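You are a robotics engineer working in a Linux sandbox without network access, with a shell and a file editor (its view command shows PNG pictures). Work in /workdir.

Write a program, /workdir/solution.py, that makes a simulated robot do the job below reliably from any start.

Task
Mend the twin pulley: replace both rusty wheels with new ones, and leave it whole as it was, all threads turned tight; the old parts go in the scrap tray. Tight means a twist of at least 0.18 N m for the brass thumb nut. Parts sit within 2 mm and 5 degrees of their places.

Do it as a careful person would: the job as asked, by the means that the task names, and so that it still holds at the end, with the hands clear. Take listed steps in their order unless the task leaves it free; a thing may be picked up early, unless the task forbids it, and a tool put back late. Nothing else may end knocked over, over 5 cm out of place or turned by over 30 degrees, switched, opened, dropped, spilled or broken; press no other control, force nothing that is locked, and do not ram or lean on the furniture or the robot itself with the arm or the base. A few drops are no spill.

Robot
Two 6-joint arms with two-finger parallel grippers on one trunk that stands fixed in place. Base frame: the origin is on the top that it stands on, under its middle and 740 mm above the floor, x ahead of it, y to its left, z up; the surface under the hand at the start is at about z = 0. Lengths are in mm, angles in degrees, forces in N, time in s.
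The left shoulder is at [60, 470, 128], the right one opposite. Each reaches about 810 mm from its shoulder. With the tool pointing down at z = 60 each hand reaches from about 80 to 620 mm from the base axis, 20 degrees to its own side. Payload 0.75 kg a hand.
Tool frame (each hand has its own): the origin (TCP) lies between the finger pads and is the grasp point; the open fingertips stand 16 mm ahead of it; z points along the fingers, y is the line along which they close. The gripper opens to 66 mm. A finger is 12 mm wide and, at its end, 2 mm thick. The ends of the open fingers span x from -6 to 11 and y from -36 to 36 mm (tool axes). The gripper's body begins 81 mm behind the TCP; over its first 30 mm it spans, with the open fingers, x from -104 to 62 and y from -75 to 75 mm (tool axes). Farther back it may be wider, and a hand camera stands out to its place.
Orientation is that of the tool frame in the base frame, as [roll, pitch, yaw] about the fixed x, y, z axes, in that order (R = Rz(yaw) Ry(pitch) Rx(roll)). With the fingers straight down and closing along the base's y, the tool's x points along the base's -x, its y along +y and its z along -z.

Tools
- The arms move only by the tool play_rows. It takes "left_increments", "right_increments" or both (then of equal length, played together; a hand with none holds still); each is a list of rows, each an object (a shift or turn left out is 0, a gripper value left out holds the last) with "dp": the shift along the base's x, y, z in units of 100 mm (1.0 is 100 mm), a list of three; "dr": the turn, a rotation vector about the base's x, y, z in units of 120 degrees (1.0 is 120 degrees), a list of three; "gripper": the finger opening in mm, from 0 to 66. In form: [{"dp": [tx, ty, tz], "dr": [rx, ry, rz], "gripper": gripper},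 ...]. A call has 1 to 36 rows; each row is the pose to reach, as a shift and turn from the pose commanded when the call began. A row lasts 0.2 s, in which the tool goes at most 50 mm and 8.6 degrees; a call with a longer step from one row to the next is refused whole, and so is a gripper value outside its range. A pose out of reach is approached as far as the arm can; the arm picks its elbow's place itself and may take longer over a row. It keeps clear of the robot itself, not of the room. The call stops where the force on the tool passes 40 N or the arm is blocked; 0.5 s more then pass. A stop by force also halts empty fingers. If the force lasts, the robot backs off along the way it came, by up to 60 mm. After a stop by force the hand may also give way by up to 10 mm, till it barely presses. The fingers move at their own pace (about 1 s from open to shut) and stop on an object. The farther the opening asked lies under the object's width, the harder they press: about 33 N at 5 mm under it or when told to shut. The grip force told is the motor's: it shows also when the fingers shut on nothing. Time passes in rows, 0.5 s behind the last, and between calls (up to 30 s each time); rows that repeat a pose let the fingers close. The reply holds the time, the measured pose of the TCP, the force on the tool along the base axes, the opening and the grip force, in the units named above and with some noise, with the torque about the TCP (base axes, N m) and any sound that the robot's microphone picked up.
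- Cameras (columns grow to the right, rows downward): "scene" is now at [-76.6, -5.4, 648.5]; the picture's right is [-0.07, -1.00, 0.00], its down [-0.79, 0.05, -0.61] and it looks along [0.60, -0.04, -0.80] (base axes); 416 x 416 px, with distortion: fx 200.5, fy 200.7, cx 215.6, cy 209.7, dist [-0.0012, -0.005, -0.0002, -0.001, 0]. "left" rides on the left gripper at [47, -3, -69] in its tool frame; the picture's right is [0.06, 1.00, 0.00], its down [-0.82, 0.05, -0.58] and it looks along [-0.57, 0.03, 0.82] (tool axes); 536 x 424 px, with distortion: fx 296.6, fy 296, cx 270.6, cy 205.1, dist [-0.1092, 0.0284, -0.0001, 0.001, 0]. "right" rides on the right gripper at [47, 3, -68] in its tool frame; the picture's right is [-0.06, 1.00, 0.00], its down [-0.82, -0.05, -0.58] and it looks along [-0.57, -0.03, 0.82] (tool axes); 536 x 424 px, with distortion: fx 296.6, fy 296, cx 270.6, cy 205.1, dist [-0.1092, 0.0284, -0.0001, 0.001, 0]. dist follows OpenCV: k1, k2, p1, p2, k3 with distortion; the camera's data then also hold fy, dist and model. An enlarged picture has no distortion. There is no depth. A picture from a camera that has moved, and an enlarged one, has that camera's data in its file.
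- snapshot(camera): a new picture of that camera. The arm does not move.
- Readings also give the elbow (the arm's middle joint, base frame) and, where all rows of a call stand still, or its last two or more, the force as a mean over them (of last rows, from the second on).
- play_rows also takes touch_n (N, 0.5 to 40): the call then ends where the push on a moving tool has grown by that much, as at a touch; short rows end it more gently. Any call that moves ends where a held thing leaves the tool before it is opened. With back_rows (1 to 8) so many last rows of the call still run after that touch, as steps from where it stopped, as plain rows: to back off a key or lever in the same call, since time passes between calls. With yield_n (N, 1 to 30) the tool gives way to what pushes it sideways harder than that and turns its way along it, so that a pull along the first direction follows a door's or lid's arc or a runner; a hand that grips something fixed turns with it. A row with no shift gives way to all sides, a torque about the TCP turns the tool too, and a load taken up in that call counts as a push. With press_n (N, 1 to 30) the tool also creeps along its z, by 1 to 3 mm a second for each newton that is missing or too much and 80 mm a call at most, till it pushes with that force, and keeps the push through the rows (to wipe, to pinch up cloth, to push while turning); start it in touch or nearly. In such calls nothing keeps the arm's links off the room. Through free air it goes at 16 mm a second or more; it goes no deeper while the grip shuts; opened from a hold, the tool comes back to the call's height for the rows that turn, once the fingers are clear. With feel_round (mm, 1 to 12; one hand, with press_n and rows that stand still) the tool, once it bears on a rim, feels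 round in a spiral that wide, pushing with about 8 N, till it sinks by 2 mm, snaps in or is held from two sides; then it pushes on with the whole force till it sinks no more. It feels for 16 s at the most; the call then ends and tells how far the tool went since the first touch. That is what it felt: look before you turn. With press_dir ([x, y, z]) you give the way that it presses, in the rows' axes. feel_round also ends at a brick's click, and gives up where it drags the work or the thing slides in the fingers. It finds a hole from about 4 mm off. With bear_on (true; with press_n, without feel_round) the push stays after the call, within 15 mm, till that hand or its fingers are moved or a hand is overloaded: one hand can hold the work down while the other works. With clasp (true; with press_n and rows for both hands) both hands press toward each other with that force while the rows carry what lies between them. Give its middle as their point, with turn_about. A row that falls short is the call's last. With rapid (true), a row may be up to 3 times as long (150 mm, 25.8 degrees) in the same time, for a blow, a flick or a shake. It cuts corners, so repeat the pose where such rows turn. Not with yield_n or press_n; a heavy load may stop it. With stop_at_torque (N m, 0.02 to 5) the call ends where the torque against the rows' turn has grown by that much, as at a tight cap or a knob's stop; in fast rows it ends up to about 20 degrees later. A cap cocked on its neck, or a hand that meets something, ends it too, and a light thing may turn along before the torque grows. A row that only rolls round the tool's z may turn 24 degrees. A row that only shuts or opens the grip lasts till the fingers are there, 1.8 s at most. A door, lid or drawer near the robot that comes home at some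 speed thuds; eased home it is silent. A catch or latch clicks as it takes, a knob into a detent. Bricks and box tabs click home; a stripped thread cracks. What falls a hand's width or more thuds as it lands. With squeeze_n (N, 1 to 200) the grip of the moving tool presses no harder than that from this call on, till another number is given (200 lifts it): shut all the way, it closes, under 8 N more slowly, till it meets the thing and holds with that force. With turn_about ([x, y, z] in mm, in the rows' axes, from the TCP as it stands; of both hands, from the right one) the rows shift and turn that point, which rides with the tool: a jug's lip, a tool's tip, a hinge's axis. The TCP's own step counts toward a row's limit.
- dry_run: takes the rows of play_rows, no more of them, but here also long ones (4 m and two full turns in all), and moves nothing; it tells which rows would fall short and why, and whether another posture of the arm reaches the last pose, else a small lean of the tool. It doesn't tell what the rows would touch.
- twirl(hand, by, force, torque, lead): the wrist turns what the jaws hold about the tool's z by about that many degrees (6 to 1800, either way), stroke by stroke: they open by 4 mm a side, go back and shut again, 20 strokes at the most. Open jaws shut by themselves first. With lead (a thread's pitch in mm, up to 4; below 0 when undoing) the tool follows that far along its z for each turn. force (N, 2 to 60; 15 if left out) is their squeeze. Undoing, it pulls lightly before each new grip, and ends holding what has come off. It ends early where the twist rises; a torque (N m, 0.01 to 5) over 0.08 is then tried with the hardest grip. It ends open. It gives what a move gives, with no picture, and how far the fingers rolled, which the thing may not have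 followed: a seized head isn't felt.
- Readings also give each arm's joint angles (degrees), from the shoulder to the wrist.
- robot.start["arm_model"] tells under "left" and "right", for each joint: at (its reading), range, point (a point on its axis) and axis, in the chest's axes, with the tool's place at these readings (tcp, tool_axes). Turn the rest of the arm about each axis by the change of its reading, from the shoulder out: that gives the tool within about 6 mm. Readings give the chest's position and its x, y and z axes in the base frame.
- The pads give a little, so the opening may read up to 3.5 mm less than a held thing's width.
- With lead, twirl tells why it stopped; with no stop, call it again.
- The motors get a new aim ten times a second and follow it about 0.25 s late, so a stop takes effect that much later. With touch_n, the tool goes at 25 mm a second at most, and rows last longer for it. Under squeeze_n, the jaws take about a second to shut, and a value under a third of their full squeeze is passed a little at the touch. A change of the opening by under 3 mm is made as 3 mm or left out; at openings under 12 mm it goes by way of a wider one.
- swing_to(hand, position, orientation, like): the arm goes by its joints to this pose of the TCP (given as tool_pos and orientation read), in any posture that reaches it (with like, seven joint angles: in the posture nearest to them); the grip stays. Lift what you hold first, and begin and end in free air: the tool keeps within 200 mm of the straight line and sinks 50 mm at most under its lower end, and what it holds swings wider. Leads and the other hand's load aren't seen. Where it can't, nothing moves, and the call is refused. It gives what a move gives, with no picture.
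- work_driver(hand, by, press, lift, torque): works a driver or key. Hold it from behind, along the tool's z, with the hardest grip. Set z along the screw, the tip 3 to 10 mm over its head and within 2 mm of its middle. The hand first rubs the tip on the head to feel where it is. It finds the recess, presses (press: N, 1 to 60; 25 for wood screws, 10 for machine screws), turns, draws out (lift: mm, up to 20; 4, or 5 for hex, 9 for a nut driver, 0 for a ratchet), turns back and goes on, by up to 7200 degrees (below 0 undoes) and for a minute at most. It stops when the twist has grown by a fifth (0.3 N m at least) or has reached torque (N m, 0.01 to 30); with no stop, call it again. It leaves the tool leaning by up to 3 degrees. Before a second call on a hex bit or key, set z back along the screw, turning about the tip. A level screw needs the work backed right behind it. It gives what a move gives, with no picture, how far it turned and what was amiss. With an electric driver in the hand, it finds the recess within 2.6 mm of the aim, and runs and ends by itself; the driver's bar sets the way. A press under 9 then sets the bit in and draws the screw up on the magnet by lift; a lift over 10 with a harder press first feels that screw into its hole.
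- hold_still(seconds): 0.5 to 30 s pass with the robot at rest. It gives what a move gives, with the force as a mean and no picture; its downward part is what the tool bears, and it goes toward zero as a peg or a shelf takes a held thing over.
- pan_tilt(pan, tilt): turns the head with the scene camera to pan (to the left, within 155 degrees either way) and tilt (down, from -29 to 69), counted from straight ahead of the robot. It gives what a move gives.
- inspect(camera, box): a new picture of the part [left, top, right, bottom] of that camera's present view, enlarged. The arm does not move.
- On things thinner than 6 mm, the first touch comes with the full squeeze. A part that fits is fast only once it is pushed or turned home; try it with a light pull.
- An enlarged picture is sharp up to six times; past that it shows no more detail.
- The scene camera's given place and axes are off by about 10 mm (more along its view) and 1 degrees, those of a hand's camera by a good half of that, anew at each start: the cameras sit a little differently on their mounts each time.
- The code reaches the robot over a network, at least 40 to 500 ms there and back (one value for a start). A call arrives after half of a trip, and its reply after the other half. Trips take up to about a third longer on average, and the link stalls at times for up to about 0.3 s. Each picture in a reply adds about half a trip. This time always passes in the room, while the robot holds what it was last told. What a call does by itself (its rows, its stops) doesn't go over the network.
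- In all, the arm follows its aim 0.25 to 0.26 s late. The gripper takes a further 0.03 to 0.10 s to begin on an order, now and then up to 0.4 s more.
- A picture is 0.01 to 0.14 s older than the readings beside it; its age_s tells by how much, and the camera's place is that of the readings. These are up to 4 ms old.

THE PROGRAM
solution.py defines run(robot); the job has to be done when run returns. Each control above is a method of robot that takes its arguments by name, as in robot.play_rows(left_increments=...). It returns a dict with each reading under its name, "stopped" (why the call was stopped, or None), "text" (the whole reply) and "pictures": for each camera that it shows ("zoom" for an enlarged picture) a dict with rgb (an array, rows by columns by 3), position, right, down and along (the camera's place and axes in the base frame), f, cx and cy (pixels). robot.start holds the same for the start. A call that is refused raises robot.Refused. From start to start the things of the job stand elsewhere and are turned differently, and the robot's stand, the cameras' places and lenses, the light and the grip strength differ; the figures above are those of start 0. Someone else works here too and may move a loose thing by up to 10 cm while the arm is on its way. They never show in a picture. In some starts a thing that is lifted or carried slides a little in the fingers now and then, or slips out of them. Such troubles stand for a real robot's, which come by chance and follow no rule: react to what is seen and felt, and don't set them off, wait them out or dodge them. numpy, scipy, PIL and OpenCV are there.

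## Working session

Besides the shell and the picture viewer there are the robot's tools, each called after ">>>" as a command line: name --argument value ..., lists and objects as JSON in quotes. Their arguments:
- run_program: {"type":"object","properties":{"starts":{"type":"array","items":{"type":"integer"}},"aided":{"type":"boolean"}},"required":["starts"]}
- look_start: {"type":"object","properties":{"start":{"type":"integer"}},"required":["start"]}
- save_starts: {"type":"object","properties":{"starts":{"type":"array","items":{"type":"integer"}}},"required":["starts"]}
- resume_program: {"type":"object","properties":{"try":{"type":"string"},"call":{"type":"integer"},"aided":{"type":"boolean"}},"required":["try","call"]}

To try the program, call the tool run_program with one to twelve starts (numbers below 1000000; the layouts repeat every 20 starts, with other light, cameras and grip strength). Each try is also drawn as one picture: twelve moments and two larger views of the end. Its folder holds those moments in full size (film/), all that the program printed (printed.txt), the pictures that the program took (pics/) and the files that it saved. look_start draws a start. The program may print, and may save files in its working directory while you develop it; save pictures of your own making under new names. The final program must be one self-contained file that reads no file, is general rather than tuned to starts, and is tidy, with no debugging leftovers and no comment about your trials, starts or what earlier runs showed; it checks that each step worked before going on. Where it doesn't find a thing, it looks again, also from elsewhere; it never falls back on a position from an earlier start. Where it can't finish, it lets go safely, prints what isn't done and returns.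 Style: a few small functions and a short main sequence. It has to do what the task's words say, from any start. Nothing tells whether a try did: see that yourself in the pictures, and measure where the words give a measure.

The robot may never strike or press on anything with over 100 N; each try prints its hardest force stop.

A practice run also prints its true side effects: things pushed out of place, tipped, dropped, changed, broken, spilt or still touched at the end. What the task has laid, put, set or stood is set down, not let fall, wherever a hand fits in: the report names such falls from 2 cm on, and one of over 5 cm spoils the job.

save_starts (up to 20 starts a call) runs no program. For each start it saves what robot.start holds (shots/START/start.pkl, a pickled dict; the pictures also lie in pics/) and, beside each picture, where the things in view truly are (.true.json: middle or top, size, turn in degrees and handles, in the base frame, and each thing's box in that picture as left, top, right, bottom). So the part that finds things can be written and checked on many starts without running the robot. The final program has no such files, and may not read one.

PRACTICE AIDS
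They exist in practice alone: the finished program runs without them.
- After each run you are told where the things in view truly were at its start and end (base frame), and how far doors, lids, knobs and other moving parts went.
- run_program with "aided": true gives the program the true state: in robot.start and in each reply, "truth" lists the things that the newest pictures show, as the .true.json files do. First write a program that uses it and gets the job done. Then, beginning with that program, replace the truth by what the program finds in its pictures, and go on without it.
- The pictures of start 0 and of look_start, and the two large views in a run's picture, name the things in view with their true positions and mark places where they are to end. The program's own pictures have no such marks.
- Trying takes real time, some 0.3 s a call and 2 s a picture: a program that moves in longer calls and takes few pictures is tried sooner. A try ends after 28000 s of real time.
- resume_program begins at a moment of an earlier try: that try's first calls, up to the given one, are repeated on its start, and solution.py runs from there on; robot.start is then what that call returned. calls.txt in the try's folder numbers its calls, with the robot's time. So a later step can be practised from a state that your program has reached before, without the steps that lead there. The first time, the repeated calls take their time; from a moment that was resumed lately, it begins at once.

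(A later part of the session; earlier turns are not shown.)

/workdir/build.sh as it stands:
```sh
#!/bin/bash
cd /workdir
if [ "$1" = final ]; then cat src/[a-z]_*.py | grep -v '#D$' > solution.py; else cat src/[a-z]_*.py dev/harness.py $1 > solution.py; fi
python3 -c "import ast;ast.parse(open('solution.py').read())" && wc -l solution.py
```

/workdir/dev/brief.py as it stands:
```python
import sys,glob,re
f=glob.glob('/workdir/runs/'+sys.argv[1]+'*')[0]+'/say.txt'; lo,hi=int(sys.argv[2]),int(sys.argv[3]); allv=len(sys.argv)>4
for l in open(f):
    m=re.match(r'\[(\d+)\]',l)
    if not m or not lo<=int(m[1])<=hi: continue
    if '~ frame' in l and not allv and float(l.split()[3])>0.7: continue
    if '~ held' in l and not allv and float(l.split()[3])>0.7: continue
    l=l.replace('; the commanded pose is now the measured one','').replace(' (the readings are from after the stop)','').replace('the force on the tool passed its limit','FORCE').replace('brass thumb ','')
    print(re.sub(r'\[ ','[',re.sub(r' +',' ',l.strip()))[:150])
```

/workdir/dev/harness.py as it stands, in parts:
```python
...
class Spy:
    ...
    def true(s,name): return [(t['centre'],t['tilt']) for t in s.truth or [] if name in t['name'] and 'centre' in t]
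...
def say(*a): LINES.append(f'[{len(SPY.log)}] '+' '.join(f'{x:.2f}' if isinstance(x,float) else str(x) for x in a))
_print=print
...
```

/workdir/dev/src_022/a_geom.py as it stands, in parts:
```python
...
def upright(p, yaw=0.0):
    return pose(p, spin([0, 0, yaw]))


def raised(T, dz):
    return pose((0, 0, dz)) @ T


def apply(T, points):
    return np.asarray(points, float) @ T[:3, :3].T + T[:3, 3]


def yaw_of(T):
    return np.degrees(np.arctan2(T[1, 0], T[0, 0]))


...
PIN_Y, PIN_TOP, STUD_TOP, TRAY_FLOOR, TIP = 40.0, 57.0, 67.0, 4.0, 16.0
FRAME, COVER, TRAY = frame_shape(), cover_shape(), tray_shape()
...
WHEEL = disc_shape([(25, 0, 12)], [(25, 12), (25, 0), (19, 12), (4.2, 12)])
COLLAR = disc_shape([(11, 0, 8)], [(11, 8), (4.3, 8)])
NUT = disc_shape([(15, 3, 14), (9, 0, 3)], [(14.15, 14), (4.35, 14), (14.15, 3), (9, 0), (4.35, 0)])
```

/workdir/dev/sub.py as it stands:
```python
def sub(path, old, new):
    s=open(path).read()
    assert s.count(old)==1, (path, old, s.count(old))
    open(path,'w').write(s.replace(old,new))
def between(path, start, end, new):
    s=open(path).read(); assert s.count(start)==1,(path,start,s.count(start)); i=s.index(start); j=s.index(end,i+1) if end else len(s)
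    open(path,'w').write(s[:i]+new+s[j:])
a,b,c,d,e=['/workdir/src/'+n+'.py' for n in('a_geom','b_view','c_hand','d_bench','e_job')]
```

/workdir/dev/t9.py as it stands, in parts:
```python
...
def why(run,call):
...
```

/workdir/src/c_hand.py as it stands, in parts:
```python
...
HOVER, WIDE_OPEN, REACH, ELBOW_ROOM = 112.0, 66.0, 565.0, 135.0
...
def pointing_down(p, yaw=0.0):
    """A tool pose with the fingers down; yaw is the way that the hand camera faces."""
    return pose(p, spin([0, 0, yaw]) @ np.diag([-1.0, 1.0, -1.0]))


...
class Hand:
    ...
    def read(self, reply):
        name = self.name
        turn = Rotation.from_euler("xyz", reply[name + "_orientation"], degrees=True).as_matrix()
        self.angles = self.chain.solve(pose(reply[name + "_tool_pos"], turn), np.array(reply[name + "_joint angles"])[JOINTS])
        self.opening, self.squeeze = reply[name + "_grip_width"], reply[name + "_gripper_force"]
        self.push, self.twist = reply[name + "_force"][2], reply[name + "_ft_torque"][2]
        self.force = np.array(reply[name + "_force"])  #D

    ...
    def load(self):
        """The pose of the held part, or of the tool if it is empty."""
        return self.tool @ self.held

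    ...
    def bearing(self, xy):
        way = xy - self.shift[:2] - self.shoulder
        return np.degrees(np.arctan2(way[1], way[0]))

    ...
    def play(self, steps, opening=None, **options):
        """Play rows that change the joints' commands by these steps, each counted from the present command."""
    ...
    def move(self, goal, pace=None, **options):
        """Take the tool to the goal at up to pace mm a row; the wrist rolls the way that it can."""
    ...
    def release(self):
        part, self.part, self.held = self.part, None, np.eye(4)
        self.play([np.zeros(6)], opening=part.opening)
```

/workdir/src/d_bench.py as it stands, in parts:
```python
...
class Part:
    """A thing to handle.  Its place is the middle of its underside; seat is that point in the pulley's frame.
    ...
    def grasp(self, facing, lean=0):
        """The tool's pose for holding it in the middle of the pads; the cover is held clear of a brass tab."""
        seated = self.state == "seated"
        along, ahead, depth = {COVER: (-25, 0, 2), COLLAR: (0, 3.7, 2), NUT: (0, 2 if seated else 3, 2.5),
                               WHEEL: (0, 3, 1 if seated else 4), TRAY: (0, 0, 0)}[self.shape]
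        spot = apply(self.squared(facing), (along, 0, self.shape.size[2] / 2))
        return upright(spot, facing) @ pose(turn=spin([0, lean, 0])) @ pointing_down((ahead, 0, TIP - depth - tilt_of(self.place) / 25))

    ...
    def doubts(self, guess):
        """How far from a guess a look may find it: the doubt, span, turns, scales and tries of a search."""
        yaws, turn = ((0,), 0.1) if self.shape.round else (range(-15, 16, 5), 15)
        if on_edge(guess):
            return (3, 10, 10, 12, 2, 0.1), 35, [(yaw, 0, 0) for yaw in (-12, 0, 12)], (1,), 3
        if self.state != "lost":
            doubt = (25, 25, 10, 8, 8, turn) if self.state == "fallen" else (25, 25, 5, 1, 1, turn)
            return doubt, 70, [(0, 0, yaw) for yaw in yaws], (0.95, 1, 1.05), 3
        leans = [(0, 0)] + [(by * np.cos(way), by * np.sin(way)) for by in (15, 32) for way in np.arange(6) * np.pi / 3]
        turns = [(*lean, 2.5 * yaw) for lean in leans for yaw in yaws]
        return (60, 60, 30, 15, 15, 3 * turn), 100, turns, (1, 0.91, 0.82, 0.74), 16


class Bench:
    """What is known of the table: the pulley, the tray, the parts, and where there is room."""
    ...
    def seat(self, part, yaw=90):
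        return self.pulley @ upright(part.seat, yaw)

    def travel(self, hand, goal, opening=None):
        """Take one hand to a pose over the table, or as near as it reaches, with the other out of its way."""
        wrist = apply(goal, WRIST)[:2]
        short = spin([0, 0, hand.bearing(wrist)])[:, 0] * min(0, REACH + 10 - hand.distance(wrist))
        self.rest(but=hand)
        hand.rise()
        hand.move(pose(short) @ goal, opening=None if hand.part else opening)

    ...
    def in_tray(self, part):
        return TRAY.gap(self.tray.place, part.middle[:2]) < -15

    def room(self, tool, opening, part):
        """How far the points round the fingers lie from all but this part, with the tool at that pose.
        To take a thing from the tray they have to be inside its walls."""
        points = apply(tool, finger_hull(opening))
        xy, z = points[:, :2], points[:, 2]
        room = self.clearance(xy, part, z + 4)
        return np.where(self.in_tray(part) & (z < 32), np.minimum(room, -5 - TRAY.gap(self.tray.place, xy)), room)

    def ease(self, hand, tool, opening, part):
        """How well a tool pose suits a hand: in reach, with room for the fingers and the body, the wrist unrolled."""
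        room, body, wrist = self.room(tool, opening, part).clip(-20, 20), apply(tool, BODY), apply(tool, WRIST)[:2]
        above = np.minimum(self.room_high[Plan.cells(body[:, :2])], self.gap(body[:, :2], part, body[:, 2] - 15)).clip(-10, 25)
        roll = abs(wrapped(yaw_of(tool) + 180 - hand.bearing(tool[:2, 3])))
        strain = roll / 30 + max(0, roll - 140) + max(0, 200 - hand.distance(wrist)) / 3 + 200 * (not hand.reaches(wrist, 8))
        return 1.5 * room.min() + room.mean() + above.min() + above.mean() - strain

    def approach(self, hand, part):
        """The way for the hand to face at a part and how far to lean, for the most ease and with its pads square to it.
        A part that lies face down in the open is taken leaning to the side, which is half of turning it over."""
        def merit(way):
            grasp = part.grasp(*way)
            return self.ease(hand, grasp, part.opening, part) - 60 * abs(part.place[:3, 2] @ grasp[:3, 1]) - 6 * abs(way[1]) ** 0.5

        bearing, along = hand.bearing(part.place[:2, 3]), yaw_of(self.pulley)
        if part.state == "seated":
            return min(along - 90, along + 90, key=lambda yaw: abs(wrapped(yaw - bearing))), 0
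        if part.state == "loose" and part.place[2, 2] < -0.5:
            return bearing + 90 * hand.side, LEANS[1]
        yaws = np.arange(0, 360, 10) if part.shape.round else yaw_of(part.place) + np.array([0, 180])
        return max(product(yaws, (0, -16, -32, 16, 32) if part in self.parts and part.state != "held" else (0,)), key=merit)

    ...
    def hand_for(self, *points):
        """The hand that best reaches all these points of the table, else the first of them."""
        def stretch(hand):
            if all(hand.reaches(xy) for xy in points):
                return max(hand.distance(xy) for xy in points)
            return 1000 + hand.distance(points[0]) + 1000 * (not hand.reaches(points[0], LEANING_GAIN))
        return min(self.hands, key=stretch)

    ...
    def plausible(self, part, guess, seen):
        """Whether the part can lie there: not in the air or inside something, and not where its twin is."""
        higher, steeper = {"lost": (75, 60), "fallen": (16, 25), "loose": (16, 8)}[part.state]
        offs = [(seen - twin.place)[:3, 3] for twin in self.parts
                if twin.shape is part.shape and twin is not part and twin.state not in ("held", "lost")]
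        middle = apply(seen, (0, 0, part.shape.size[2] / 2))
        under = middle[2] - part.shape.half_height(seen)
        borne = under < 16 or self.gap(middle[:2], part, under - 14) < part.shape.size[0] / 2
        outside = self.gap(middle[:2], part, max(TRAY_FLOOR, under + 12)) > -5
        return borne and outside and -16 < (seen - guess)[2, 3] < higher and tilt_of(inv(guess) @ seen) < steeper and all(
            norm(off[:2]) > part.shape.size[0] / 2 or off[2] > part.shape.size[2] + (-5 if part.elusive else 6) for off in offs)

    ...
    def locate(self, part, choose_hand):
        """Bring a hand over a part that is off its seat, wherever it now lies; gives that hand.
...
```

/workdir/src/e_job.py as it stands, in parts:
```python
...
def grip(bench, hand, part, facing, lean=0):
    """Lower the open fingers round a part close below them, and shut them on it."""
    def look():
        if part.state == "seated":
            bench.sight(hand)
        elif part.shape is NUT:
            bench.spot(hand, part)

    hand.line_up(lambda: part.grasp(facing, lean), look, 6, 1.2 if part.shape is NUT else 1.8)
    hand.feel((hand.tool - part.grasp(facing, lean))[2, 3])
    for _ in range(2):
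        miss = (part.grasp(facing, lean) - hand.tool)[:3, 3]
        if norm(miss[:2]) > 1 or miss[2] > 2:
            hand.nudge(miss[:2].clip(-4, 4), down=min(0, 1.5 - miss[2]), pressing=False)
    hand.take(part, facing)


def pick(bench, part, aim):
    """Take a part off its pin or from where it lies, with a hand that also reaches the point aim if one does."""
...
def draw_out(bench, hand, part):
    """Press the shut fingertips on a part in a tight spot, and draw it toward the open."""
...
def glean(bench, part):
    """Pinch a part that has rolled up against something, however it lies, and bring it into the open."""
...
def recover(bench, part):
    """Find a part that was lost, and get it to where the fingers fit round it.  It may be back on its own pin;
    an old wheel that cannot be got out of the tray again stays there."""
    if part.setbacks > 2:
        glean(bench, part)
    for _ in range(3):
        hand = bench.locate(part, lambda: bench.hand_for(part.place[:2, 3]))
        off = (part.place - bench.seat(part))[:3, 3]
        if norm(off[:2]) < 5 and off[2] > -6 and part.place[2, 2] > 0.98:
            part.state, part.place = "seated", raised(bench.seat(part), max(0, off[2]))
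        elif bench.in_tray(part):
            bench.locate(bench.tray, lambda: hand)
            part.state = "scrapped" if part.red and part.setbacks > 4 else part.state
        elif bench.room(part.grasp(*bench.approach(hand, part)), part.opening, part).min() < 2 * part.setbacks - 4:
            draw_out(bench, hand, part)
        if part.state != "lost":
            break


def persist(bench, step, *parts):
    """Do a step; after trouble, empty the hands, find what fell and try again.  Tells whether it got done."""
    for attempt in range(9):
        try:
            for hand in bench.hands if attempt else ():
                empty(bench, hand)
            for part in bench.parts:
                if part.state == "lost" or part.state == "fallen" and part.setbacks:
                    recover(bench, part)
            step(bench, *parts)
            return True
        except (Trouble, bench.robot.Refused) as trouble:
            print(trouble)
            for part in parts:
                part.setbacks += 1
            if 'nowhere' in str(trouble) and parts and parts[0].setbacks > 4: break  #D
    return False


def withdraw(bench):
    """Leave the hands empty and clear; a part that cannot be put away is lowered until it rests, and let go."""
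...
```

```bash
cd /workdir; python3 dev/brief.py 023_start172 666 800 | cut -c1-170| grep -v "~ spot\|~ held" | head -60; echo; python3 dev/brief.py 023_start175 570 662 | cut -c1-170| grep -v "~ spot\|~ held" | head -50
```

```text
[669] seen [307.1 380.3 13. ] 14.69 [([101.0, -112.0, 6.0], 0), ([273.0, -162.0, 6.0], 0), ([300.0, 380.0, 18.0], 21), ([334.0, 370.0, 10.0], 0)]
[671] seen [307.8 379. 13.9] 22.49 [([101.0, -112.0, 6.0], 0), ([273.0, -162.0, 6.0], 0), ([300.0, 380.0, 18.0], 21), ([334.0, 370.0, 10.0], 0)]
[675] seen [308. 378.9 14.6] 23.85 [([101.0, -112.0, 6.0], 0), ([273.0, -162.0, 6.0], 0), ([300.0, 380.0, 18.0], 21), ([334.0, 370.0, 10.0], 0)]
[678] seen [307.6 378.4 14.2] 20.43 [([101.0, -112.0, 6.0], 0), ([273.0, -162.0, 6.0], 0), ([300.0, 380.0, 18.0], 21), ([334.0, 370.0, 10.0], 0)]
[679] line [4.8 -3.7] 15.75 2.14
[679] PRINT something is in the way of the left hand
[682] seen [309.2 378.2 14.7] 24.11 [([101.0, -112.0, 6.0], 0), ([273.0, -162.0, 6.0], 0), ([301.0, 379.0, 18.0], 21), ([335.0, 370.0, 10.0], 0)]
[686] seen [309.1 378.1 14.6] 24.52 [([101.0, -112.0, 6.0], 0), ([273.0, -162.0, 6.0], 0), ([301.0, 379.0, 18.0], 21), ([335.0, 370.0, 10.0], 0)]
[689] seen [308.9 377.9 14. ] 20.81 [([101.0, -112.0, 6.0], 0), ([273.0, -162.0, 6.0], 0), ([301.0, 379.0, 18.0], 21), ([335.0, 370.0, 10.0], 0)]
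[690] stopped stopped in row 4 (left hand): FORCE at 42 N []
[690] PRINT the left arm was stopped in row 4 (left hand): FORCE at 42 N
[699] glean [258. 81.] left 300.00 [0. 0. -1.] 7.87 [([101.0, -112.0, 6.0], 0), ([273.0, -162.0, 6.0], 0), ([301.0, 379.0, 18.0], 21), ([335.0, 370.0,
[708] felt 22.75 [-0.4 1.8 9.7]
[710] pinched 20.70 [255.9 78. 18.1] [-0.2 -0.4 4.6]
[721] felt 14.12 [-1.8 1.3 11.2]
[722] set down rusty wheel [228. 136. 2.1] 0.00 0.00 0.47 [-1. 0.2 2.2]
[750] PRINT the rusty wheel is nowhere to be seen
[758] glean [216. 129.] left 290.00 [0. 0. -1.] 99.88 [([101.0, -112.0, 6.0], 0), ([273.0, -162.0, 6.0], 0), ([301.0, 379.0, 18.0], 21), ([335.0, 370.
[769] felt 19.68 [-2.3 3.1 10. ]
[771] pinched 0.00 [214.9 118.9 18.2] [-1.2 0.7 3.4]
[798] PRINT the rusty wheel is nowhere to be seen

[573] seen [310.1 388.2 1.5] 0.38 []
[575] seen [310. 388.9 3.2] 1.09 []
[579] seen [309.6 389.1 3.5] 1.65 []
[582] seen [310.1 389. 3.5] 0.74 []
[583] stopped stopped in row 4 (left hand): FORCE at 47 N []
[583] PRINT the left arm was stopped in row 4 (left hand): FORCE at 47 N
[586] seen [319.7 388. 3. ] 0.90 []
[590] seen [319.7 387.4 3. ] 2.06 []
[593] seen [320.5 387.7 3.1] 0.52 []
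[594] line [-1.1 -0.7] 22.49 1.03
[594] PRINT something is in the way of the left hand
[606] seen [331.7 385.5 1.9] 1.02 []
[610] seen [331.4 385.4 2.5] 1.48 []
[613] seen [331.2 385.7 3.5] 0.43 []
[614] stopped stopped in row 4 (left hand): FORCE at 43 N []
[614] PRINT the left arm was stopped in row 4 (left hand): FORCE at 43 N
[623] glean [378. 300.] left 270.00 [0. 0. -1.] 20.25 []
[633] felt 24.18 [-2. 1.7 8.3]
[635] pinched 2.50 [375.1 289.2 21.8] [-1.4 0.7 0.8]
[662] PRINT the rusty wheel is nowhere to be seen
```

```bash
cd /workdir; python3 dev/brief.py 023_start176 210 270 | cut -c1-170| grep -v "~ spot\|~ held" | head -40; grep -c "" runs/023_start175/calls.txt
```

```text
[214] seen [58.8 -105.4 -3.8] 3.47 [([140.0, -40.0, 44.0], 0), ([70.0, -102.0, 4.0], 180)]
[216] seen [58.9 -107.4 -4.4] 4.71 [([140.0, -40.0, 44.0], 0), ([70.0, -102.0, 4.0], 180)]
[218] seen [59.3 -106.7 -3.8] 2.59 [([70.0, -102.0, 4.0], 180)]
[221] PRINT the steel collar is no longer under the hand
[227] stopped None ["row 7 (row 7: the arm would meet the robot's body; short by 9.0 mm and 1.0 degrees)"]
[228] seen [-37.3 -96.4 -11. ] 2.92 [([-28.0, -96.0, 4.0], 180)]
[229] stopped None ["row 2 (row 2: the arm would meet the robot's body; short by 5.0 mm and 9.0 degrees)"]
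[229] PRINT the right arm was unable to get there
[237] glean [-42. -102.] right 90.00 [0. 0.5 -0.9] 88.74 [([-28.0, -96.0, 4.0], 180)]
[247] felt 19.87 [2.4 -1.7 9.5]
[249] pinched 20.80 [-40.2 -97.8 19.9] [0.2 0.6 3. ]
[258] felt 19.28 [0.5 -4.5 9.1]
[259] set down steel collar [38.9 -221. 7.2] 0.00 0.00 1.53 [0.4 -1.6 3.8]
[263] seen [36.8 -228.2 -6.3] 1.65 [([140.0, -40.0, 44.0], 0), ([49.0, -227.0, 4.0], 180)]
[265] seen [36.6 -230.3 -0.8] 2.62 [([49.0, -227.0, 4.0], 180)]
[267] seen [36.8 -230.1 -1.6] 2.94 [([49.0, -227.0, 4.0], 180)]
[270] seen [38.1 -230.1 0.1] 0.62 [([49.0, -227.0, 4.0], 180)]
708
```

```bash
cd /workdir; python3 - <<'EOF'
exec(open('/workdir/dev/sub.py').read())
sub(e,'look, 6, 1.2 if part.shape is NUT else 1.8)','look, 22 if part.state == "fallen" else 6, 1.2 if part.shape is NUT else 1.8)')
between(e,'    if part.setbacks > 2:\n','def persist(','''    if part.setbacks > 2 and not (part.state == "fallen" and bench.in_tray(part)):
        glean(bench, part)
    for _ in range(3):
        hand = bench.locate(part, lambda: bench.hand_for(part.place[:2, 3]))
        if bench.in_tray(part):
            bench.locate(bench.tray, lambda: hand)
        off = (part.place - bench.seat(part))[:3, 3]
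        if norm(off[:2]) < 5 and off[2] > -6 and part.place[2, 2] > 0.98:
            part.state, part.place = "seated", raised(bench.seat(part), max(0, off[2]))
        elif bench.in_tray(part) and part.red and part.setbacks > 4:
            part.state = "scrapped"
        elif bench.room(part.grasp(*bench.approach(hand, part)), part.opening, part).min() < 2 * part.setbacks - 4:
            draw_out(bench, hand, part)
        if part.state != "lost":
            break


''')
EOF
cat > dev/x_tray.py <<'EOF'

# artificial drops into the tray, to practise the recovery
def print(*a):
    say('PRINT',*a)
    if 'not done' in str(a[0]) or 'tightened' in str(a[0]): _print(*a)
def toss(bench,part,xy,rng):
    hand=pick(bench,part,xy)
    bench.travel(hand,pointing_down((*xy,HOVER),hand.bearing(xy)))
    hand.move(raised(hand.tool,-rng.uniform(0,50)))
    hand.release(); hand.play([np.zeros(6)]*3)
    part.state,part.place='lost',upright((*hand.load[:2,3],0),yaw_of(hand.load))
_job=_run
def _run(robot):
    rng=np.random.default_rng(int(abs(robot.start['pictures']['scene']['position'][0])*1000))
    bench = Bench(robot)
    nut, cover = Part("brass thumb nut", NUT, (0, 0, 57)), Part("cover plate", COVER, (0, 0, 49))
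    collars = [Part("steel collar", COLLAR, (0, y, 40)) for y in (-PIN_Y, PIN_Y)]
    old = [Part("rusty wheel", WHEEL, (0, y, 28), red=True) for y in (-PIN_Y, PIN_Y)]
    new = [Part("new wheel", WHEEL, (0, y, 28)) for y in (-PIN_Y, PIN_Y)]
    for s in [(check_cameras,), (find_pulley, nut, cover, *collars, *old), (find_tray_and_spares, *new),(unscrew,nut),(set_aside,cover),(set_aside,collars[0]),(set_aside,collars[1])]:
        if not persist(bench,*s): return _print('FAIL early',s[0].__name__)
    def trial(part,xy,step):
        if not persist(bench,lambda b,p:toss(b,p,xy,rng),part): return False
        n=len(SPY.log); part.setbacks=1; bench.hands[0].robot.snapshot(camera='scene')
        P=np.array([t.get('centre',[0,0,0]) for t in SPY.truth if 'tray' in t['name']][0:1] or [bench.tray.place[:3,3]])[0]*(1,1,0)
        where=[(list(map(int,(np.array(c)-P)@bench.tray.place[:3,:3])),t) for c,t in SPY.true(part.name[-9:])]
        ok=persist(bench,step,part)
        count=lambda w:sum(w in l and int(l[1:l.index(']')])>n for l in LINES)
        msgs=[l.split('PRINT ')[-1][:42] for l in LINES if 'PRINT' in l and int(l[1:l.index(']')])>n]
        _print(n,len(SPY.log),'OK' if ok else 'FAIL',where,'d',count(' draw '),'g',count(' glean '),'l',count(' LEAN '),'t',len(msgs),[m[-14:] for m in msgs][:2])
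        if not ok: bench.parts.remove(part)
        return ok
    for part in old:
        for k in range(3):
            if k: part.state='fallen'
            if not trial(part,apply(bench.tray.place,(rng.uniform(-85,85),rng.uniform(-55,55),0))[:2],scrap): break
    withdraw(bench)
EOF
./build.sh dev/x_tray.py
```

```text
1489 solution.py
```

>>> run_program --starts '[178,179,180,181,182]' --aided true

```text
start 178: the program ran to its end; ended at 873 s after 638 calls; force stops 0; side effects: none; picture: runs/024_start178/film.png
truly, at the start (base frame, mm): new wheel middle [142.0, -44.0, 6.0], turned 9.0 degrees; new wheel middle [223.0, -271.0, 6.0], turned -118.0 degrees; pulley cover plate middle [290.0, 20.0, 53.0], turned -90.0 degrees; brass thumb nut middle [290.0, 20.0, 64.0], turned -90.0 degrees; rusty wheel middle [290.0, 60.0, 34.0], turned -90.0 degrees; rusty wheel middle [290.0, -20.0, 34.0], turned -90.0 degrees; scrap tray top [280.0, 330.0, 4.0], turned -90.0 degrees; leaflet middle [505.0, -70.0, 133.0], turned -107.0 degrees; scrap tray middle [280.0, 330.0, 14.0], turned -90.0 degrees
truly, at the end (base frame, mm): new wheel middle [142.0, -44.0, 6.0], turned 9.0 degrees; steel collar middle [379.0, 158.0, 4.0], turned -70.0 degrees; new wheel middle [223.0, -271.0, 6.0], turned -118.0 degrees; steel collar middle [283.0, -145.0, 4.0], turned -120.0 degrees; pulley cover plate middle [79.0, 178.0, 4.0], turned -90.0 degrees; brass thumb nut middle [191.0, 138.0, 7.0], turned 179.0 degrees; rusty wheel middle [310.0, 278.0, 10.0], turned -154.0 degrees; rusty wheel middle [304.0, 360.0, 10.0], turned 39.0 degrees; scrap tray top [308.0, 318.0, 4.0], turned -87.0 degrees; scrap tray middle [308.0, 318.0, 14.0],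 turned -87.0 degrees
213 300 OK [([60, -290, 34], 0), ([382, -272, 10], 0)] d 1 g 0 l 0 t 1 ['he rusty wheel']
321 359 OK [([61, -289, 34], 0), ([304, -311, 10], 0)] d 0 g 0 l 0 t 0 []
383 421 OK [([59, -290, 34], 0), ([458, -317, 6], 180)] d 0 g 0 l 0 t 0 []
439 501 OK [([369, -288, 22], 0), ([365, -291, 10], 180)] d 0 g 0 l 0 t 1 ['ere to be seen']
523 557 OK [([456, -313, 6], 180), ([359, -301, 10], 180)] d 0 g 0 l 0 t 0 []
580 637 OK [([255, -346, 9], 180), ([353, -313, 9], 180)] d 1 g 0 l 0 t 0 []

start 179: the program ran to its end; ended at 802 s after 661 calls; force stops 0; side effects: none; picture: runs/024_start179/film.png
truly, at the start (base frame, mm): new wheel middle [159.0, -272.0, 6.0], turned -33.0 degrees; new wheel middle [-7.0, -232.0, 6.0], turned 33.0 degrees; pulley cover plate middle [190.0, -80.0, 53.0], turned -90.0 degrees; brass thumb nut middle [190.0, -80.0, 64.0], turned -90.0 degrees; rusty wheel middle [190.0, -40.0, 34.0], turned -90.0 degrees; rusty wheel middle [190.0, -120.0, 34.0], turned -90.0 degrees; scrap tray top [180.0, 230.0, 4.0], turned -90.0 degrees; leaflet middle [444.0, -127.0, 133.0], turned -92.0 degrees; scrap tray middle [180.0, 230.0, 14.0], turned -90.0 degrees
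truly, at the end (base frame, mm): new wheel middle [159.0, -272.0, 6.0], turned -33.0 degrees; steel collar middle [89.0, -234.0, 4.0], turned -99.0 degrees; new wheel middle [-7.0, -232.0, 6.0], turned 33.0 degrees; steel collar middle [264.0, -234.0, 4.0], turned -120.0 degrees; pulley cover plate middle [286.0, -460.0, 4.0], turned -90.0 degrees; brass thumb nut middle [88.0, -162.0, 7.0], turned -168.0 degrees; rusty wheel middle [187.0, 260.0, 10.0], turned -98.0 degrees; rusty wheel middle [112.0, 177.0, 21.0], turned -101.0 degrees; scrap tray top [188.0, 218.0, 4.0], turned -90.0 degrees; scrap tray middle [188.0, 218.0, 14.0], turned -90.0 degrees; leaflet middle [444.0, -127.0, 133.0], turned -92.0 degrees
205 241 OK [([-39, -190, 34], 0), ([89, -147, 6], 0)] d 0 g 0 l 0 t 0 []
266 305 OK [([-38, -190, 34], 0), ([171, -180, 10], 0)] d 0 g 0 l 0 t 0 []
331 452 FAIL [([-35, -190, 34], 0), ([184, -111, 24], 56)] d 0 g 0 l 0 t 4 ['ere to be seen', 'ere to be seen']
473 513 OK [([314, -212, 34], 0), ([184, -111, 24], 56)] d 0 g 0 l 0 t 0 []
537 576 OK [([228, -212, 10], 0), ([182, -115, 24], 56)] d 0 g 0 l 0 t 0 []
600 660 OK [([156, -170, 23], 34), ([178, -115, 23], 51)] d 0 g 0 l 0 t 0 []

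start 180: the program ran to its end; ended at 683 s after 571 calls; force stops 0; side effects: none; picture: runs/024_start180/film.png
truly, at the start (base frame, mm): new wheel middle [276.0, -268.0, 6.0], turned -166.0 degrees; new wheel middle [141.0, -208.0, 6.0], turned -126.0 degrees; pulley cover plate middle [290.0, -80.0, 53.0], turned -90.0 degrees; brass thumb nut middle [290.0, -80.0, 64.0], turned -90.0 degrees; rusty wheel middle [290.0, -40.0, 34.0], turned -90.0 degrees; rusty wheel middle [290.0, -120.0, 34.0], turned -90.0 degrees; scrap tray top [280.0, 230.0, 4.0], turned -90.0 degrees; leaflet middle [529.0, -85.0, 133.0], turned -88.0 degrees; scrap tray middle [280.0, 230.0, 14.0], turned -90.0 degrees
truly, at the end (base frame, mm): new wheel middle [276.0, -268.0, 6.0], turned -166.0 degrees; steel collar middle [195.0, -271.0, 4.0], turned -120.0 degrees; new wheel middle [141.0, -208.0, 6.0], turned -126.0 degrees; steel collar middle [349.0, -247.0, 4.0], turned -122.0 degrees; pulley cover plate middle [339.0, -382.0, 4.0], turned -90.0 degrees; brass thumb nut middle [191.0, -141.0, 7.0], turned -164.0 degrees; rusty wheel middle [252.0, 277.0, 22.0], turned -104.0 degrees; rusty wheel middle [292.0, 249.0, 10.0], turned 112.0 degrees; scrap tray top [289.0, 220.0, 4.0], turned -91.0 degrees; scrap tray middle [289.0, 220.0, 14.0], turned -91.0 degrees
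207 240 OK [([-39, -290, 34], 0), ([84, -206, 6], 0)] d 0 g 0 l 0 t 0 []
263 298 OK [([-41, -289, 34], 0), ([237, -312, 10], 0)] d 0 g 0 l 0 t 0 []
321 358 OK [([-35, -290, 34], 0), ([191, -307, 10], 0)] d 0 g 0 l 0 t 0 []
373 430 OK [([230, -313, 17], 17), ([258, -285, 10], 0)] d 0 g 0 l 0 t 0 []
451 570 FAIL [([281, -247, 22], 34), ([253, -287, 10], 0)] d 0 g 0 l 0 t 4 ['ere to be seen', 'ere to be seen']

start 181: the program ran to its end; ended at 988 s after 739 calls; force stops 2, the hardest at 41 N; side effects: none; picture: runs/024_start181/film.png
truly, at the start (base frame, mm): new wheel middle [301.0, -316.0, 6.0], turned 97.0 degrees; new wheel middle [221.0, -216.0, 6.0], turned 111.0 degrees; pulley cover plate middle [290.0, 20.0, 53.0], turned -90.0 degrees; brass thumb nut middle [290.0, 20.0, 64.0], turned -90.0 degrees; rusty wheel middle [290.0, 60.0, 34.0], turned -90.0 degrees; rusty wheel middle [290.0, -20.0, 34.0], turned -90.0 degrees; scrap tray top [280.0, 330.0, 4.0], turned -90.0 degrees; leaflet middle [569.0, -46.0, 133.0], turned -91.0 degrees; scrap tray middle [280.0, 330.0, 14.0], turned -90.0 degrees
truly, at the end (base frame, mm): new wheel middle [301.0, -316.0, 6.0], turned 97.0 degrees; steel collar middle [384.0, 70.0, 4.0], turned -63.0 degrees; new wheel middle [221.0, -216.0, 6.0], turned 111.0 degrees; steel collar middle [379.0, -123.0, 4.0], turned -126.0 degrees; pulley cover plate middle [141.0, 154.0, 4.0], turned -90.0 degrees; brass thumb nut middle [384.0, 142.0, 7.0], turned -173.0 degrees; rusty wheel middle [236.0, 382.0, 10.0], turned -34.0 degrees; rusty wheel middle [273.0, 357.0, 17.0], turned -74.0 degrees; scrap tray top [259.0, 326.0, 4.0], turned -97.0 degrees; scrap tray middle [259.0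, 326.0, 14.0], turned -97.0 degrees
223 377 FAIL [([60, -290, 34], 0), ([425, -321, 23], 51)] d 1 g 0 l 0 t 4 ['ere to be seen', 'ere to be seen']
392 521 OK [([383, -248, 10], 0), ([426, -320, 23], 51)] d 0 g 1 l 0 t 3 ['he rusty wheel', 'he rusty wheel']
545 648 OK [([399, -201, 10], 0), ([362, -231, 16], 15)] d 0 g 0 l 0 t 1 ["ch the tray's "]
672 737 OK [([396, -207, 10], 0), ([334, -243, 10], 0)] d 0 g 0 l 0 t 1 ['row 4 (left ha']

start 182: the program ran to its end; ended at 882 s after 724 calls; force stops 0; side effects: none; picture: runs/024_start182/film.png
truly, at the start (base frame, mm): new wheel middle [295.0, -340.0, 6.0], turned -172.0 degrees; new wheel middle [226.0, -261.0, 6.0], turned 148.0 degrees; pulley cover plate middle [240.0, -30.0, 53.0], turned -90.0 degrees; brass thumb nut middle [240.0, -30.0, 64.0], turned -90.0 degrees; rusty wheel middle [240.0, 10.0, 34.0], turned -90.0 degrees; rusty wheel middle [240.0, -70.0, 34.0], turned -90.0 degrees; scrap tray top [230.0, 280.0, 4.0], turned -90.0 degrees; leaflet middle [515.0, -62.0, 133.0], turned -74.0 degrees; scrap tray middle [230.0, 280.0, 14.0], turned -90.0 degrees
truly, at the end (base frame, mm): new wheel middle [295.0, -340.0, 6.0], turned -172.0 degrees; steel collar middle [239.0, 139.0, 4.0], turned -61.0 degrees; new wheel middle [226.0, -261.0, 6.0], turned 148.0 degrees; steel collar middle [325.0, -177.0, 4.0], turned -130.0 degrees; pulley cover plate middle [100.0, -179.0, 4.0], turned -90.0 degrees; brass thumb nut middle [339.0, -104.0, 7.0], turned -175.0 degrees; rusty wheel middle [240.0, 220.0, 10.0], turned -48.0 degrees; rusty wheel middle [242.0, 309.0, 10.0], turned 149.0 degrees; scrap tray top [238.0, 271.0, 4.0], turned -91.0 degrees; scrap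 tray middle [238.0, 271.0, 14.0], turned -91.0 degrees
252 312 OK [([10, -240, 34], 0), ([88, -181, 17], 29)] d 0 g 0 l 0 t 0 []
337 425 OK [([11, -239, 34], 0), ([291, -221, 10], 0)] d 0 g 0 l 0 t 1 ['ere to be seen']
448 484 OK [([14, -239, 34], 0), ([310, -255, 10], 0)] d 0 g 0 l 0 t 0 []
500 556 OK [([228, -257, 10], 0), ([318, -233, 10], 0)] d 1 g 0 l 0 t 0 []
579 618 OK [([224, -233, 9], 0), ([316, -234, 9], 0)] d 0 g 0 l 0 t 0 []
641 723 OK [([226, -204, 22], 30), ([309, -244, 10], 0)] d 0 g 0 l 0 t 1 ['ere to be seen']
```

```bash
cd /workdir; cat dev/t9.py; cat dev/show.py; for s in "179 331 365" "180 451 485" "181 223 300"; do set -- $s; echo $1; python3 dev/brief.py 024_start$1 $2 $3 | cut -c1-140 | grep -v "~ held\|drawn"; done
```

```text
exec(open('/workdir/dev/t5.py').read().split("if __name__")[0])
np.set_printoptions(precision=1)
def why(run,call):
    for case in cases([run],state=('lost','fallen')):
        d,n,v,pul,tr,B=case
        if n['call']!=call: continue
        part=Part(n['name'],SH[n['name']],red='rusty' in n['name'],place=n['guess'],state='lost')
        B.pulley=pul; B.parts=[Part(a,SH[a],place=p,state=s) for a,s,p in n['parts'] if not np.allclose(p,n['guess'])]+[part]
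        h=B.hands[0]; blockers=B.blockers(h,v)+[(FRAME,inv(v.T)@pul)]
        print(run,call,'true',tr,[ (p.name,p.state,p.middle) for p in B.parts if p.shape is part.shape])
        for guess in B.guesses(v,part):
            shape=part.shape.looks(guess)
            for T,agree in v.search(shape,inv(v.T)@guess,*part.doubts(guess),blockers)[:5]:
                W=v.T@T; print('   ',round(agree,2),apply(W,(0,0,part.shape.size[2]/2)),round(tilt_of(W)),v.faces(shape,T,blockers),B.plausible(part,guess,W))
for a in sys.argv[1:]: why('020_start'+a.split(':')[0],int(a.split(':')[1]))
exec(open('/workdir/dev/lib.py').read())
# show.py run cols scale calls...
R=Run(sys.argv[1]); sheet([R.show(int(c),scale=float(sys.argv[3])) for c in sys.argv[4:]],'/workdir/dev/m.png',int(sys.argv[2]))
179
[335] ~ spot rusty wheel lost nothing
[354] ~ spot rusty wheel lost nothing
[356] ~ spot rusty wheel lost nothing
[358] ~ spot rusty wheel lost nothing
[358] PRINT the rusty wheel is nowhere to be seen
[361] ~ spot rusty wheel lost nothing
180
[455] ~ spot rusty wheel lost nothing
[474] ~ spot rusty wheel lost nothing
[476] ~ spot rusty wheel lost nothing
[478] ~ spot rusty wheel lost nothing
[478] PRINT the rusty wheel is nowhere to be seen
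[481] ~ spot rusty wheel lost nothing
181
[226] ~ spot rusty wheel lost nothing
[230] ~ spot rusty wheel lost nothing
[247] ~ spot rusty wheel lost nothing
[250] ~ spot rusty wheel lost nothing
[252] ~ spot rusty wheel lost nothing
[252] PRINT the rusty wheel is nowhere to be seen
[254] ~ spot rusty wheel 0.66 [16.7 14.6 25.3] [72.7 66.2 -73.6]
[254] seen [305.4 415.8 25.3] 89.31 [([301.0, -316.0, 6.0], 0), ([221.0, -216.0, 6.0], 0), ([290.0, 60.0, 34.0], 0), ([322.0, 425.0, 23.0], 
[256] ~ spot rusty wheel fallen nothing [([301.0, -316.0, 6.0], 0), ([221.0, -216.0, 6.0], 0), ([290.0, 60.0, 34.0], 0), ([322.0, 425.0, 23.
[260] ~ spot rusty wheel lost nothing
[277] ~ spot rusty wheel lost nothing
[280] ~ spot rusty wheel lost nothing
[282] ~ spot rusty wheel lost nothing
[282] PRINT the rusty wheel is nowhere to be seen
[292] ~ spot rusty wheel 0.59 [15.7 14.3 25.7] [71.6 67.2 -72.2]
[292] seen [306.4 416. 25.7] 89.53 [([301.0, -316.0, 6.0], 0), ([221.0, -216.0, 6.0], 0), ([290.0, 60.0, 34.0], 0), ([322.0, 425.0, 23.0], 5
[294] ~ spot rusty wheel 0.70 [-1.5 -10.5 4.9] [-10.4 -1.5 0. ]
[294] seen [317.7 418.4 27.2] 88.07 [([301.0, -316.0, 6.0], 0), ([221.0, -216.0, 6.0], 0), ([290.0, 60.0, 34.0], 0), ([322.0, 425.0, 23.0], 
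```

```bash
cd /workdir; python3 dev/show.py 024_start179 2 1 335 361; cp dev/m.png dev/m1.png; python3 dev/show.py 024_start180 2 1 455 481; cp dev/m.png dev/m2.png; python3 dev/show.py 024_start181 2 1 226 254;  python3 -c "
import cv2,numpy as np
cv2.imwrite('/workdir/dev/m.png',np.vstack([cv2.imread('/workdir/dev/'+n) for n in ('m1.png','m2.png','m.png')]))"; cat dev/t5.py | head -40
```

```text
exec(open('/workdir/dev/lib.py').read())
from multiprocessing import Pool
np.set_printoptions(precision=0)
SH={'brass thumb nut':NUT,'cover plate':COVER,'steel collar':COLLAR,'rusty wheel':WHEEL,'new wheel':WHEEL}
class SPY: log=[]; true=staticmethod(lambda n:None)
NOTES=[]; GOT=[]
def trace(what,view,shape,T,agree,new,old): GOT.append(agree)
class Rb: pass
def bench_of(R):
    rb=Rb(); rb.start=dict(R.start,pictures={c:load(glob.glob(R.dir+f'/pics/000_{c}.png')[0]) for c in('left','right','scene')}); return Bench(rb)
def cases(runs,state=('lost',),maxcall=900,names=SH):
    for d in runs:
        R=Run(d); P=np.array([t['centre'] for t in R.start['truth'] if 'nut' in t['name']][0]); P[2]=0; last=[]; B=bench_of(R)
        for n in R.notes:
            if n['what']=='setup' and n['state'] in state and n['call']<maxcall and n['name'] in names:
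                key=(n['name'],*np.round(n['guess'][:2,3]/15),round(n['view'][2,3]/15))
                if key in last: continue
                last.append(key)
                v=R.view(n['call']); v.T=n['view']; v.blind=np.unpackbits(n['blind']).reshape(v.blind.shape); pul=v.T@n['T']
                tr=[(apply(pul,np.array(t['centre'])-P),t['tilt']) for t in R.log[n['call']-1][2]['truth'] if n['name'][-9:] in t['name'] and 'centre' in t]
                yield d[:3]+d[-3:],n,v,pul,tr,B
def respot(case,state):
    d,n,v,pul,tr,B=case; part=Part(n['name'],SH[n['name']],red='rusty' in n['name'],place=n['guess'],state=state)
    B.pulley=pul; B.parts=[Part(a,SH[a],place=p,state=s) for a,s,p in n['parts'] if p is not n['guess'] and not np.allclose(p,n['guess'])]+[part]
    h=B.hands[0]; h.look=lambda:v
    if not B.spot(h,part): return part,None
    e,tilt=min([(norm(part.middle-p),t) for p,t in tr]+[(999,0)])
    return part,f"{'OK ' if e<14 else 'FALSE'} e{e:.0f} a{GOT[-1]:.2f} tilt{np.degrees(np.arccos(part.place[2,2].clip(-1,1))):.0f}/{tilt} z{part.middle[2]:.0f}"
def work(case):
    d,n,v,pul,tr,B=case
    if n['view'][2,3]<175: return
    inview=[(int(norm(v.project(apply(inv(v.T),p))-v.project(apply(inv(v.T),n['guess'][:3,3])))),t) for p,t in tr if v.shows(v.project(apply(inv(v.T),p))) and not any(s=='seated' and norm(q[:3,3]-p)<9 and a==n['name'] for a,s,q in n['parts'])]
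    part,r=respot(case,'lost')
    if r or any(i<100 for i,_ in inview): return f"{d} {n['call']} {n['name'][-6:]} {inview} {r}"
if __name__=='__main__':
    C=list(cases(sys.argv[1:])); print(len(C))
    with Pool(2) as p:
        for l in p.map(work,C):
            if l: print(l)
```

View /workdir/dev/m.png

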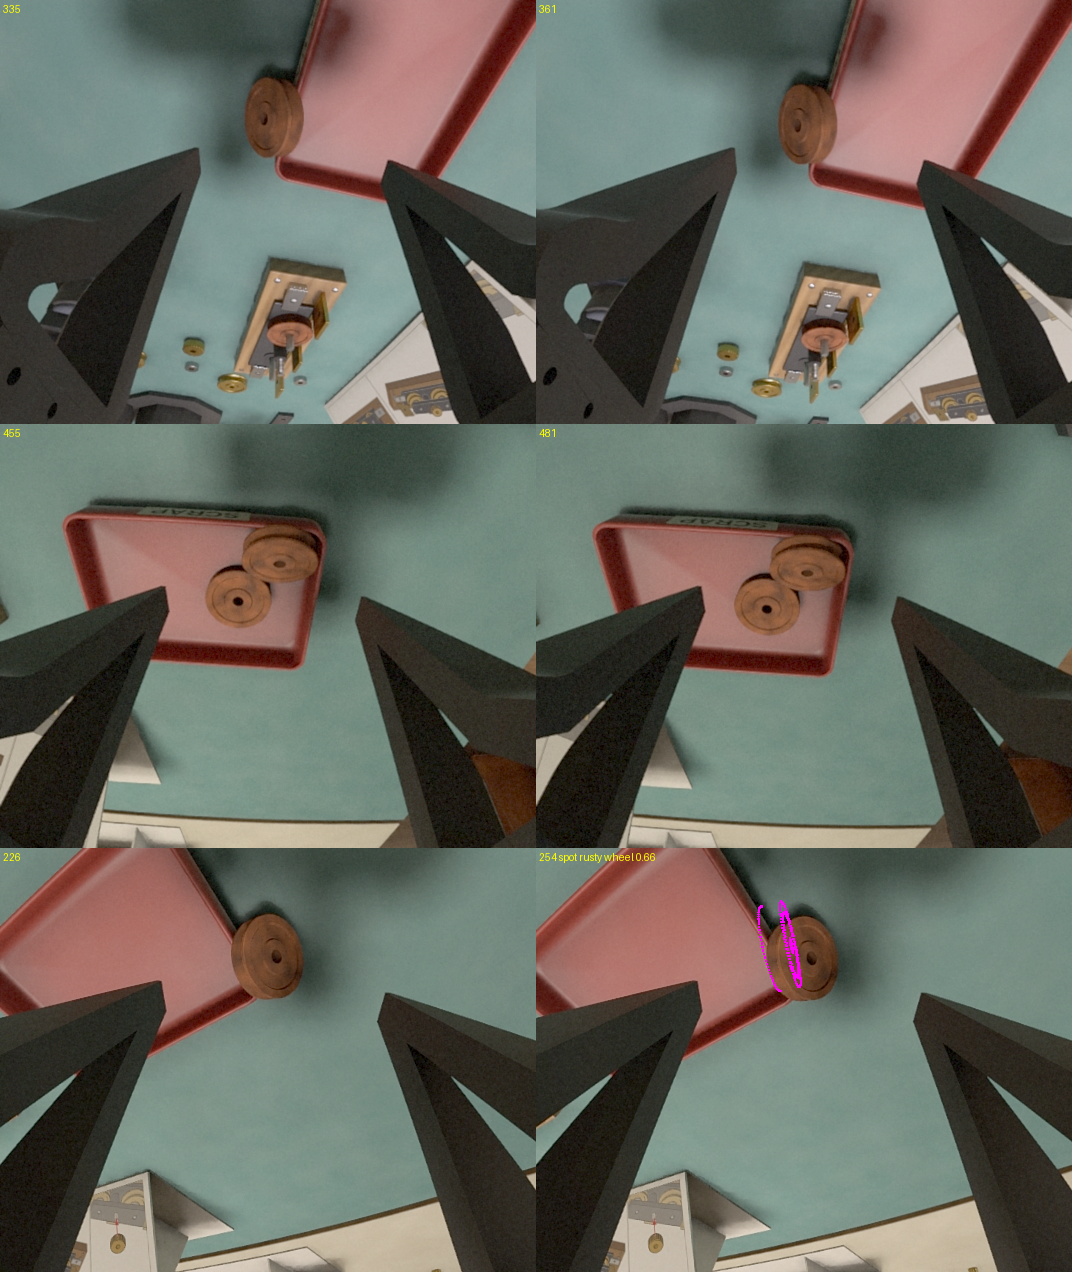

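```bash
cd /workdir; python3 - <<'EOF'
exec(open('/workdir/dev/sub.py').read())
sub(d,'for by in (15, 32) for way in np.arange(6) * np.pi / 3]','for by in (15, 32, 50) for way in np.radians(range(0, 360, 1500 // by))]')
sub('/workdir/dev/t9.py',"why('020_start'+a.split(':')[0],int(a.split(':')[1]))","why(a.split(':')[0],int(a.split(':')[1]))")
EOF
sed -i 's/range(0, 360, 1500 \/\/ by))\]/range(0, 360, 90 - by \/\/ 10 * 12))]/' src/d_bench.py; python3 -c "
for by in (15,32,50): print(list(range(0,360,90-by//10*12)))"
sed -i 's/for by in (15, 32, 50) for way in np.radians(range(0, 360, 90 - by \/\/ 10 \* 12))\]/for by in (16, 33, 50) for way in np.arange(8) * np.pi \/ 4]/' src/d_bench.py; grep -n "leans =" src/d_bench.py; ./build.sh; head -12 dev/lib.py; time python3 dev/t9.py 024_start179:335 024_start180:455 024_start181:226
```

```text
[0, 78, 156, 234, 312]
[0, 54, 108, 162, 216, 270, 324]
[0, 30, 60, 90, 120, 150, 180, 210, 240, 270, 300, 330]
61:        leans = [(0, 0)] + [(by * np.cos(way), by * np.sin(way)) for by in (16, 33, 50) for way in np.arange(8) * np.pi / 4]
1452 solution.py
import json,pickle,sys,glob,os
from PIL import Image, ImageDraw
for _f in sorted(glob.glob('/workdir/src/[a-z]_*.py')): exec(open(_f).read())
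def say(*a): pass
def trace(*a): pass
np.set_printoptions(precision=2,suppress=True,linewidth=200)
def load(path):
    d=json.load(open(path[:-4]+'.json')); d['rgb']=np.array(Image.open(path).convert('RGB')); return d
def overlay(v,items,scale=2,gamma=0.6,box=None,text=''):
    im=Image.fromarray((255*(v.rgb/255)**gamma).astype(np.uint8)); im=im.resize((int(im.width*scale),int(im.height*scale)),Image.BICUBIC); d=ImageDraw.Draw(im); r=1 if scale>=2 else .6
    for pts,T,c in items:
        for u,w in v.project(apply(T,pts[:,:3])):
024_start179 335 true [(array([198.7, -35.6,  34. ]), 0), (array([124.7, 186.4,  24. ]), 56)] [('rusty wheel', 'seated', array([198.7, -35.6,  34. ])), ('new wheel', 'loose', array([ 168., -267.,    6.])), ('new wheel', 'loose', array([   0., -222.,    6.])), ('rusty wheel', 'lost', array([128.8, 178.1,   6. ]))]
    0.73 [120.  182.2  24.8] 57 True True
    0.71 [119.9 182.2  24.8] 57 True True
    0.57 [118.7 182.2  24.3] 48 True True
    0.43 [155.9 229.8 -56. ] 38 True False
    0.43 [153.6 230.6 -54. ] 40 True False
024_start180 455 true [(array([252.6, 276.1,  22. ]), 34), (array([292.6, 248.1,  10. ]), 0)] [('rusty wheel', 'scrapped', array([290.1, 249.9,   6.3])), ('new wheel', 'loose', array([ 276., -270.,    6.])), ('new wheel', 'loose', array([ 144., -213.,    6.])), ('rusty wheel', 'lost', array([251.1, 266.7,   6. ]))]
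    0.9 [292.2 248.2   8.2] 1 True False
    0.9 [292.2 248.2   8.3] 1 True False
    0.9 [292.2 248.2   8.3] 1 True False
    0.89 [305.  265.6  63.9] 47 False False
    0.89 [292.2 248.2   8.3] 1 True False
024_start181 226 true [(array([291.6,  65.3,  34. ]), 0), (array([304.5, 431.4,  23. ]), 51)] [('rusty wheel', 'seated', array([291.6,  65.3,  34. ])), ('new wheel', 'loose', array([ 303., -303.,    6.])), ('new wheel', 'loose', array([ 225., -207.,    6.])), ('rusty wheel', 'lost', array([324.2, 427.6,   6. ]))]
    0.83 [320.5 430.   21. ] 52 True True
    0.54 [316.1 432.   31.1] 53 True True
    0.53 [320.6 431.2  20. ] 14 True True
    0.52 [320.5 431.2  20. ] 14 True True
    0.52 [320.6 431.2  19.9] 14 True True
    0.52 [312.3 426.1  24.8] 90 False True
    0.45 [306.  422.6  25.6] 89 False True
    0.41 [306.6 422.3  25.6] 89 False True
    0.39 [315.5 440.   25. ] 89 False True
real	0m6.501s
user	0m6.575s
sys	0m0.100s
```

```bash
cd /workdir; python3 - <<'EOF'
exec(open('/workdir/dev/sub.py').read())
sub(d,'''        def merit(way):
            grasp = part.grasp(*way)
            return self.ease(hand, grasp, part.opening, part) - 60 * abs(part.place[:3, 2] @ grasp[:3, 1]) - 6 * abs(way[1]) ** 0.5
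''','''        def merit(way):
            grasp = part.grasp(*way)
            askew, fresh = abs(part.place[:3, 2] @ grasp[:3, 1]), np.cos(np.radians(way[0] + 140 * part.setbacks))
            return (self.ease(hand, grasp, part.opening, part) - 60 * askew - 6 * abs(way[1]) ** 0.5
                    + 30 * fresh * (part.elusive and part.state == "lost"))
''')
sub(d,'''A part that lies face down in the open is taken leaning to the side, which is half of turning it over."""''','''A part that lies face down in the open is taken leaning to the side, which is half of turning it over;
        one that is hard to find is looked at from a fresh side each time."""''')
sub(d,'{"lost": (75, 60), "fallen": (16, 25)','{"lost": (75, 64), "fallen": (16, 25)')
sub(e,"            if 'nowhere' in str(trouble) and parts and parts[0].setbacks > 4: break  #D\n","            if 'nowhere' in str(trouble) and parts and parts[0].setbacks > 6: break  #D\n")
EOF
./build.sh
```

```text
1455 solution.py
```

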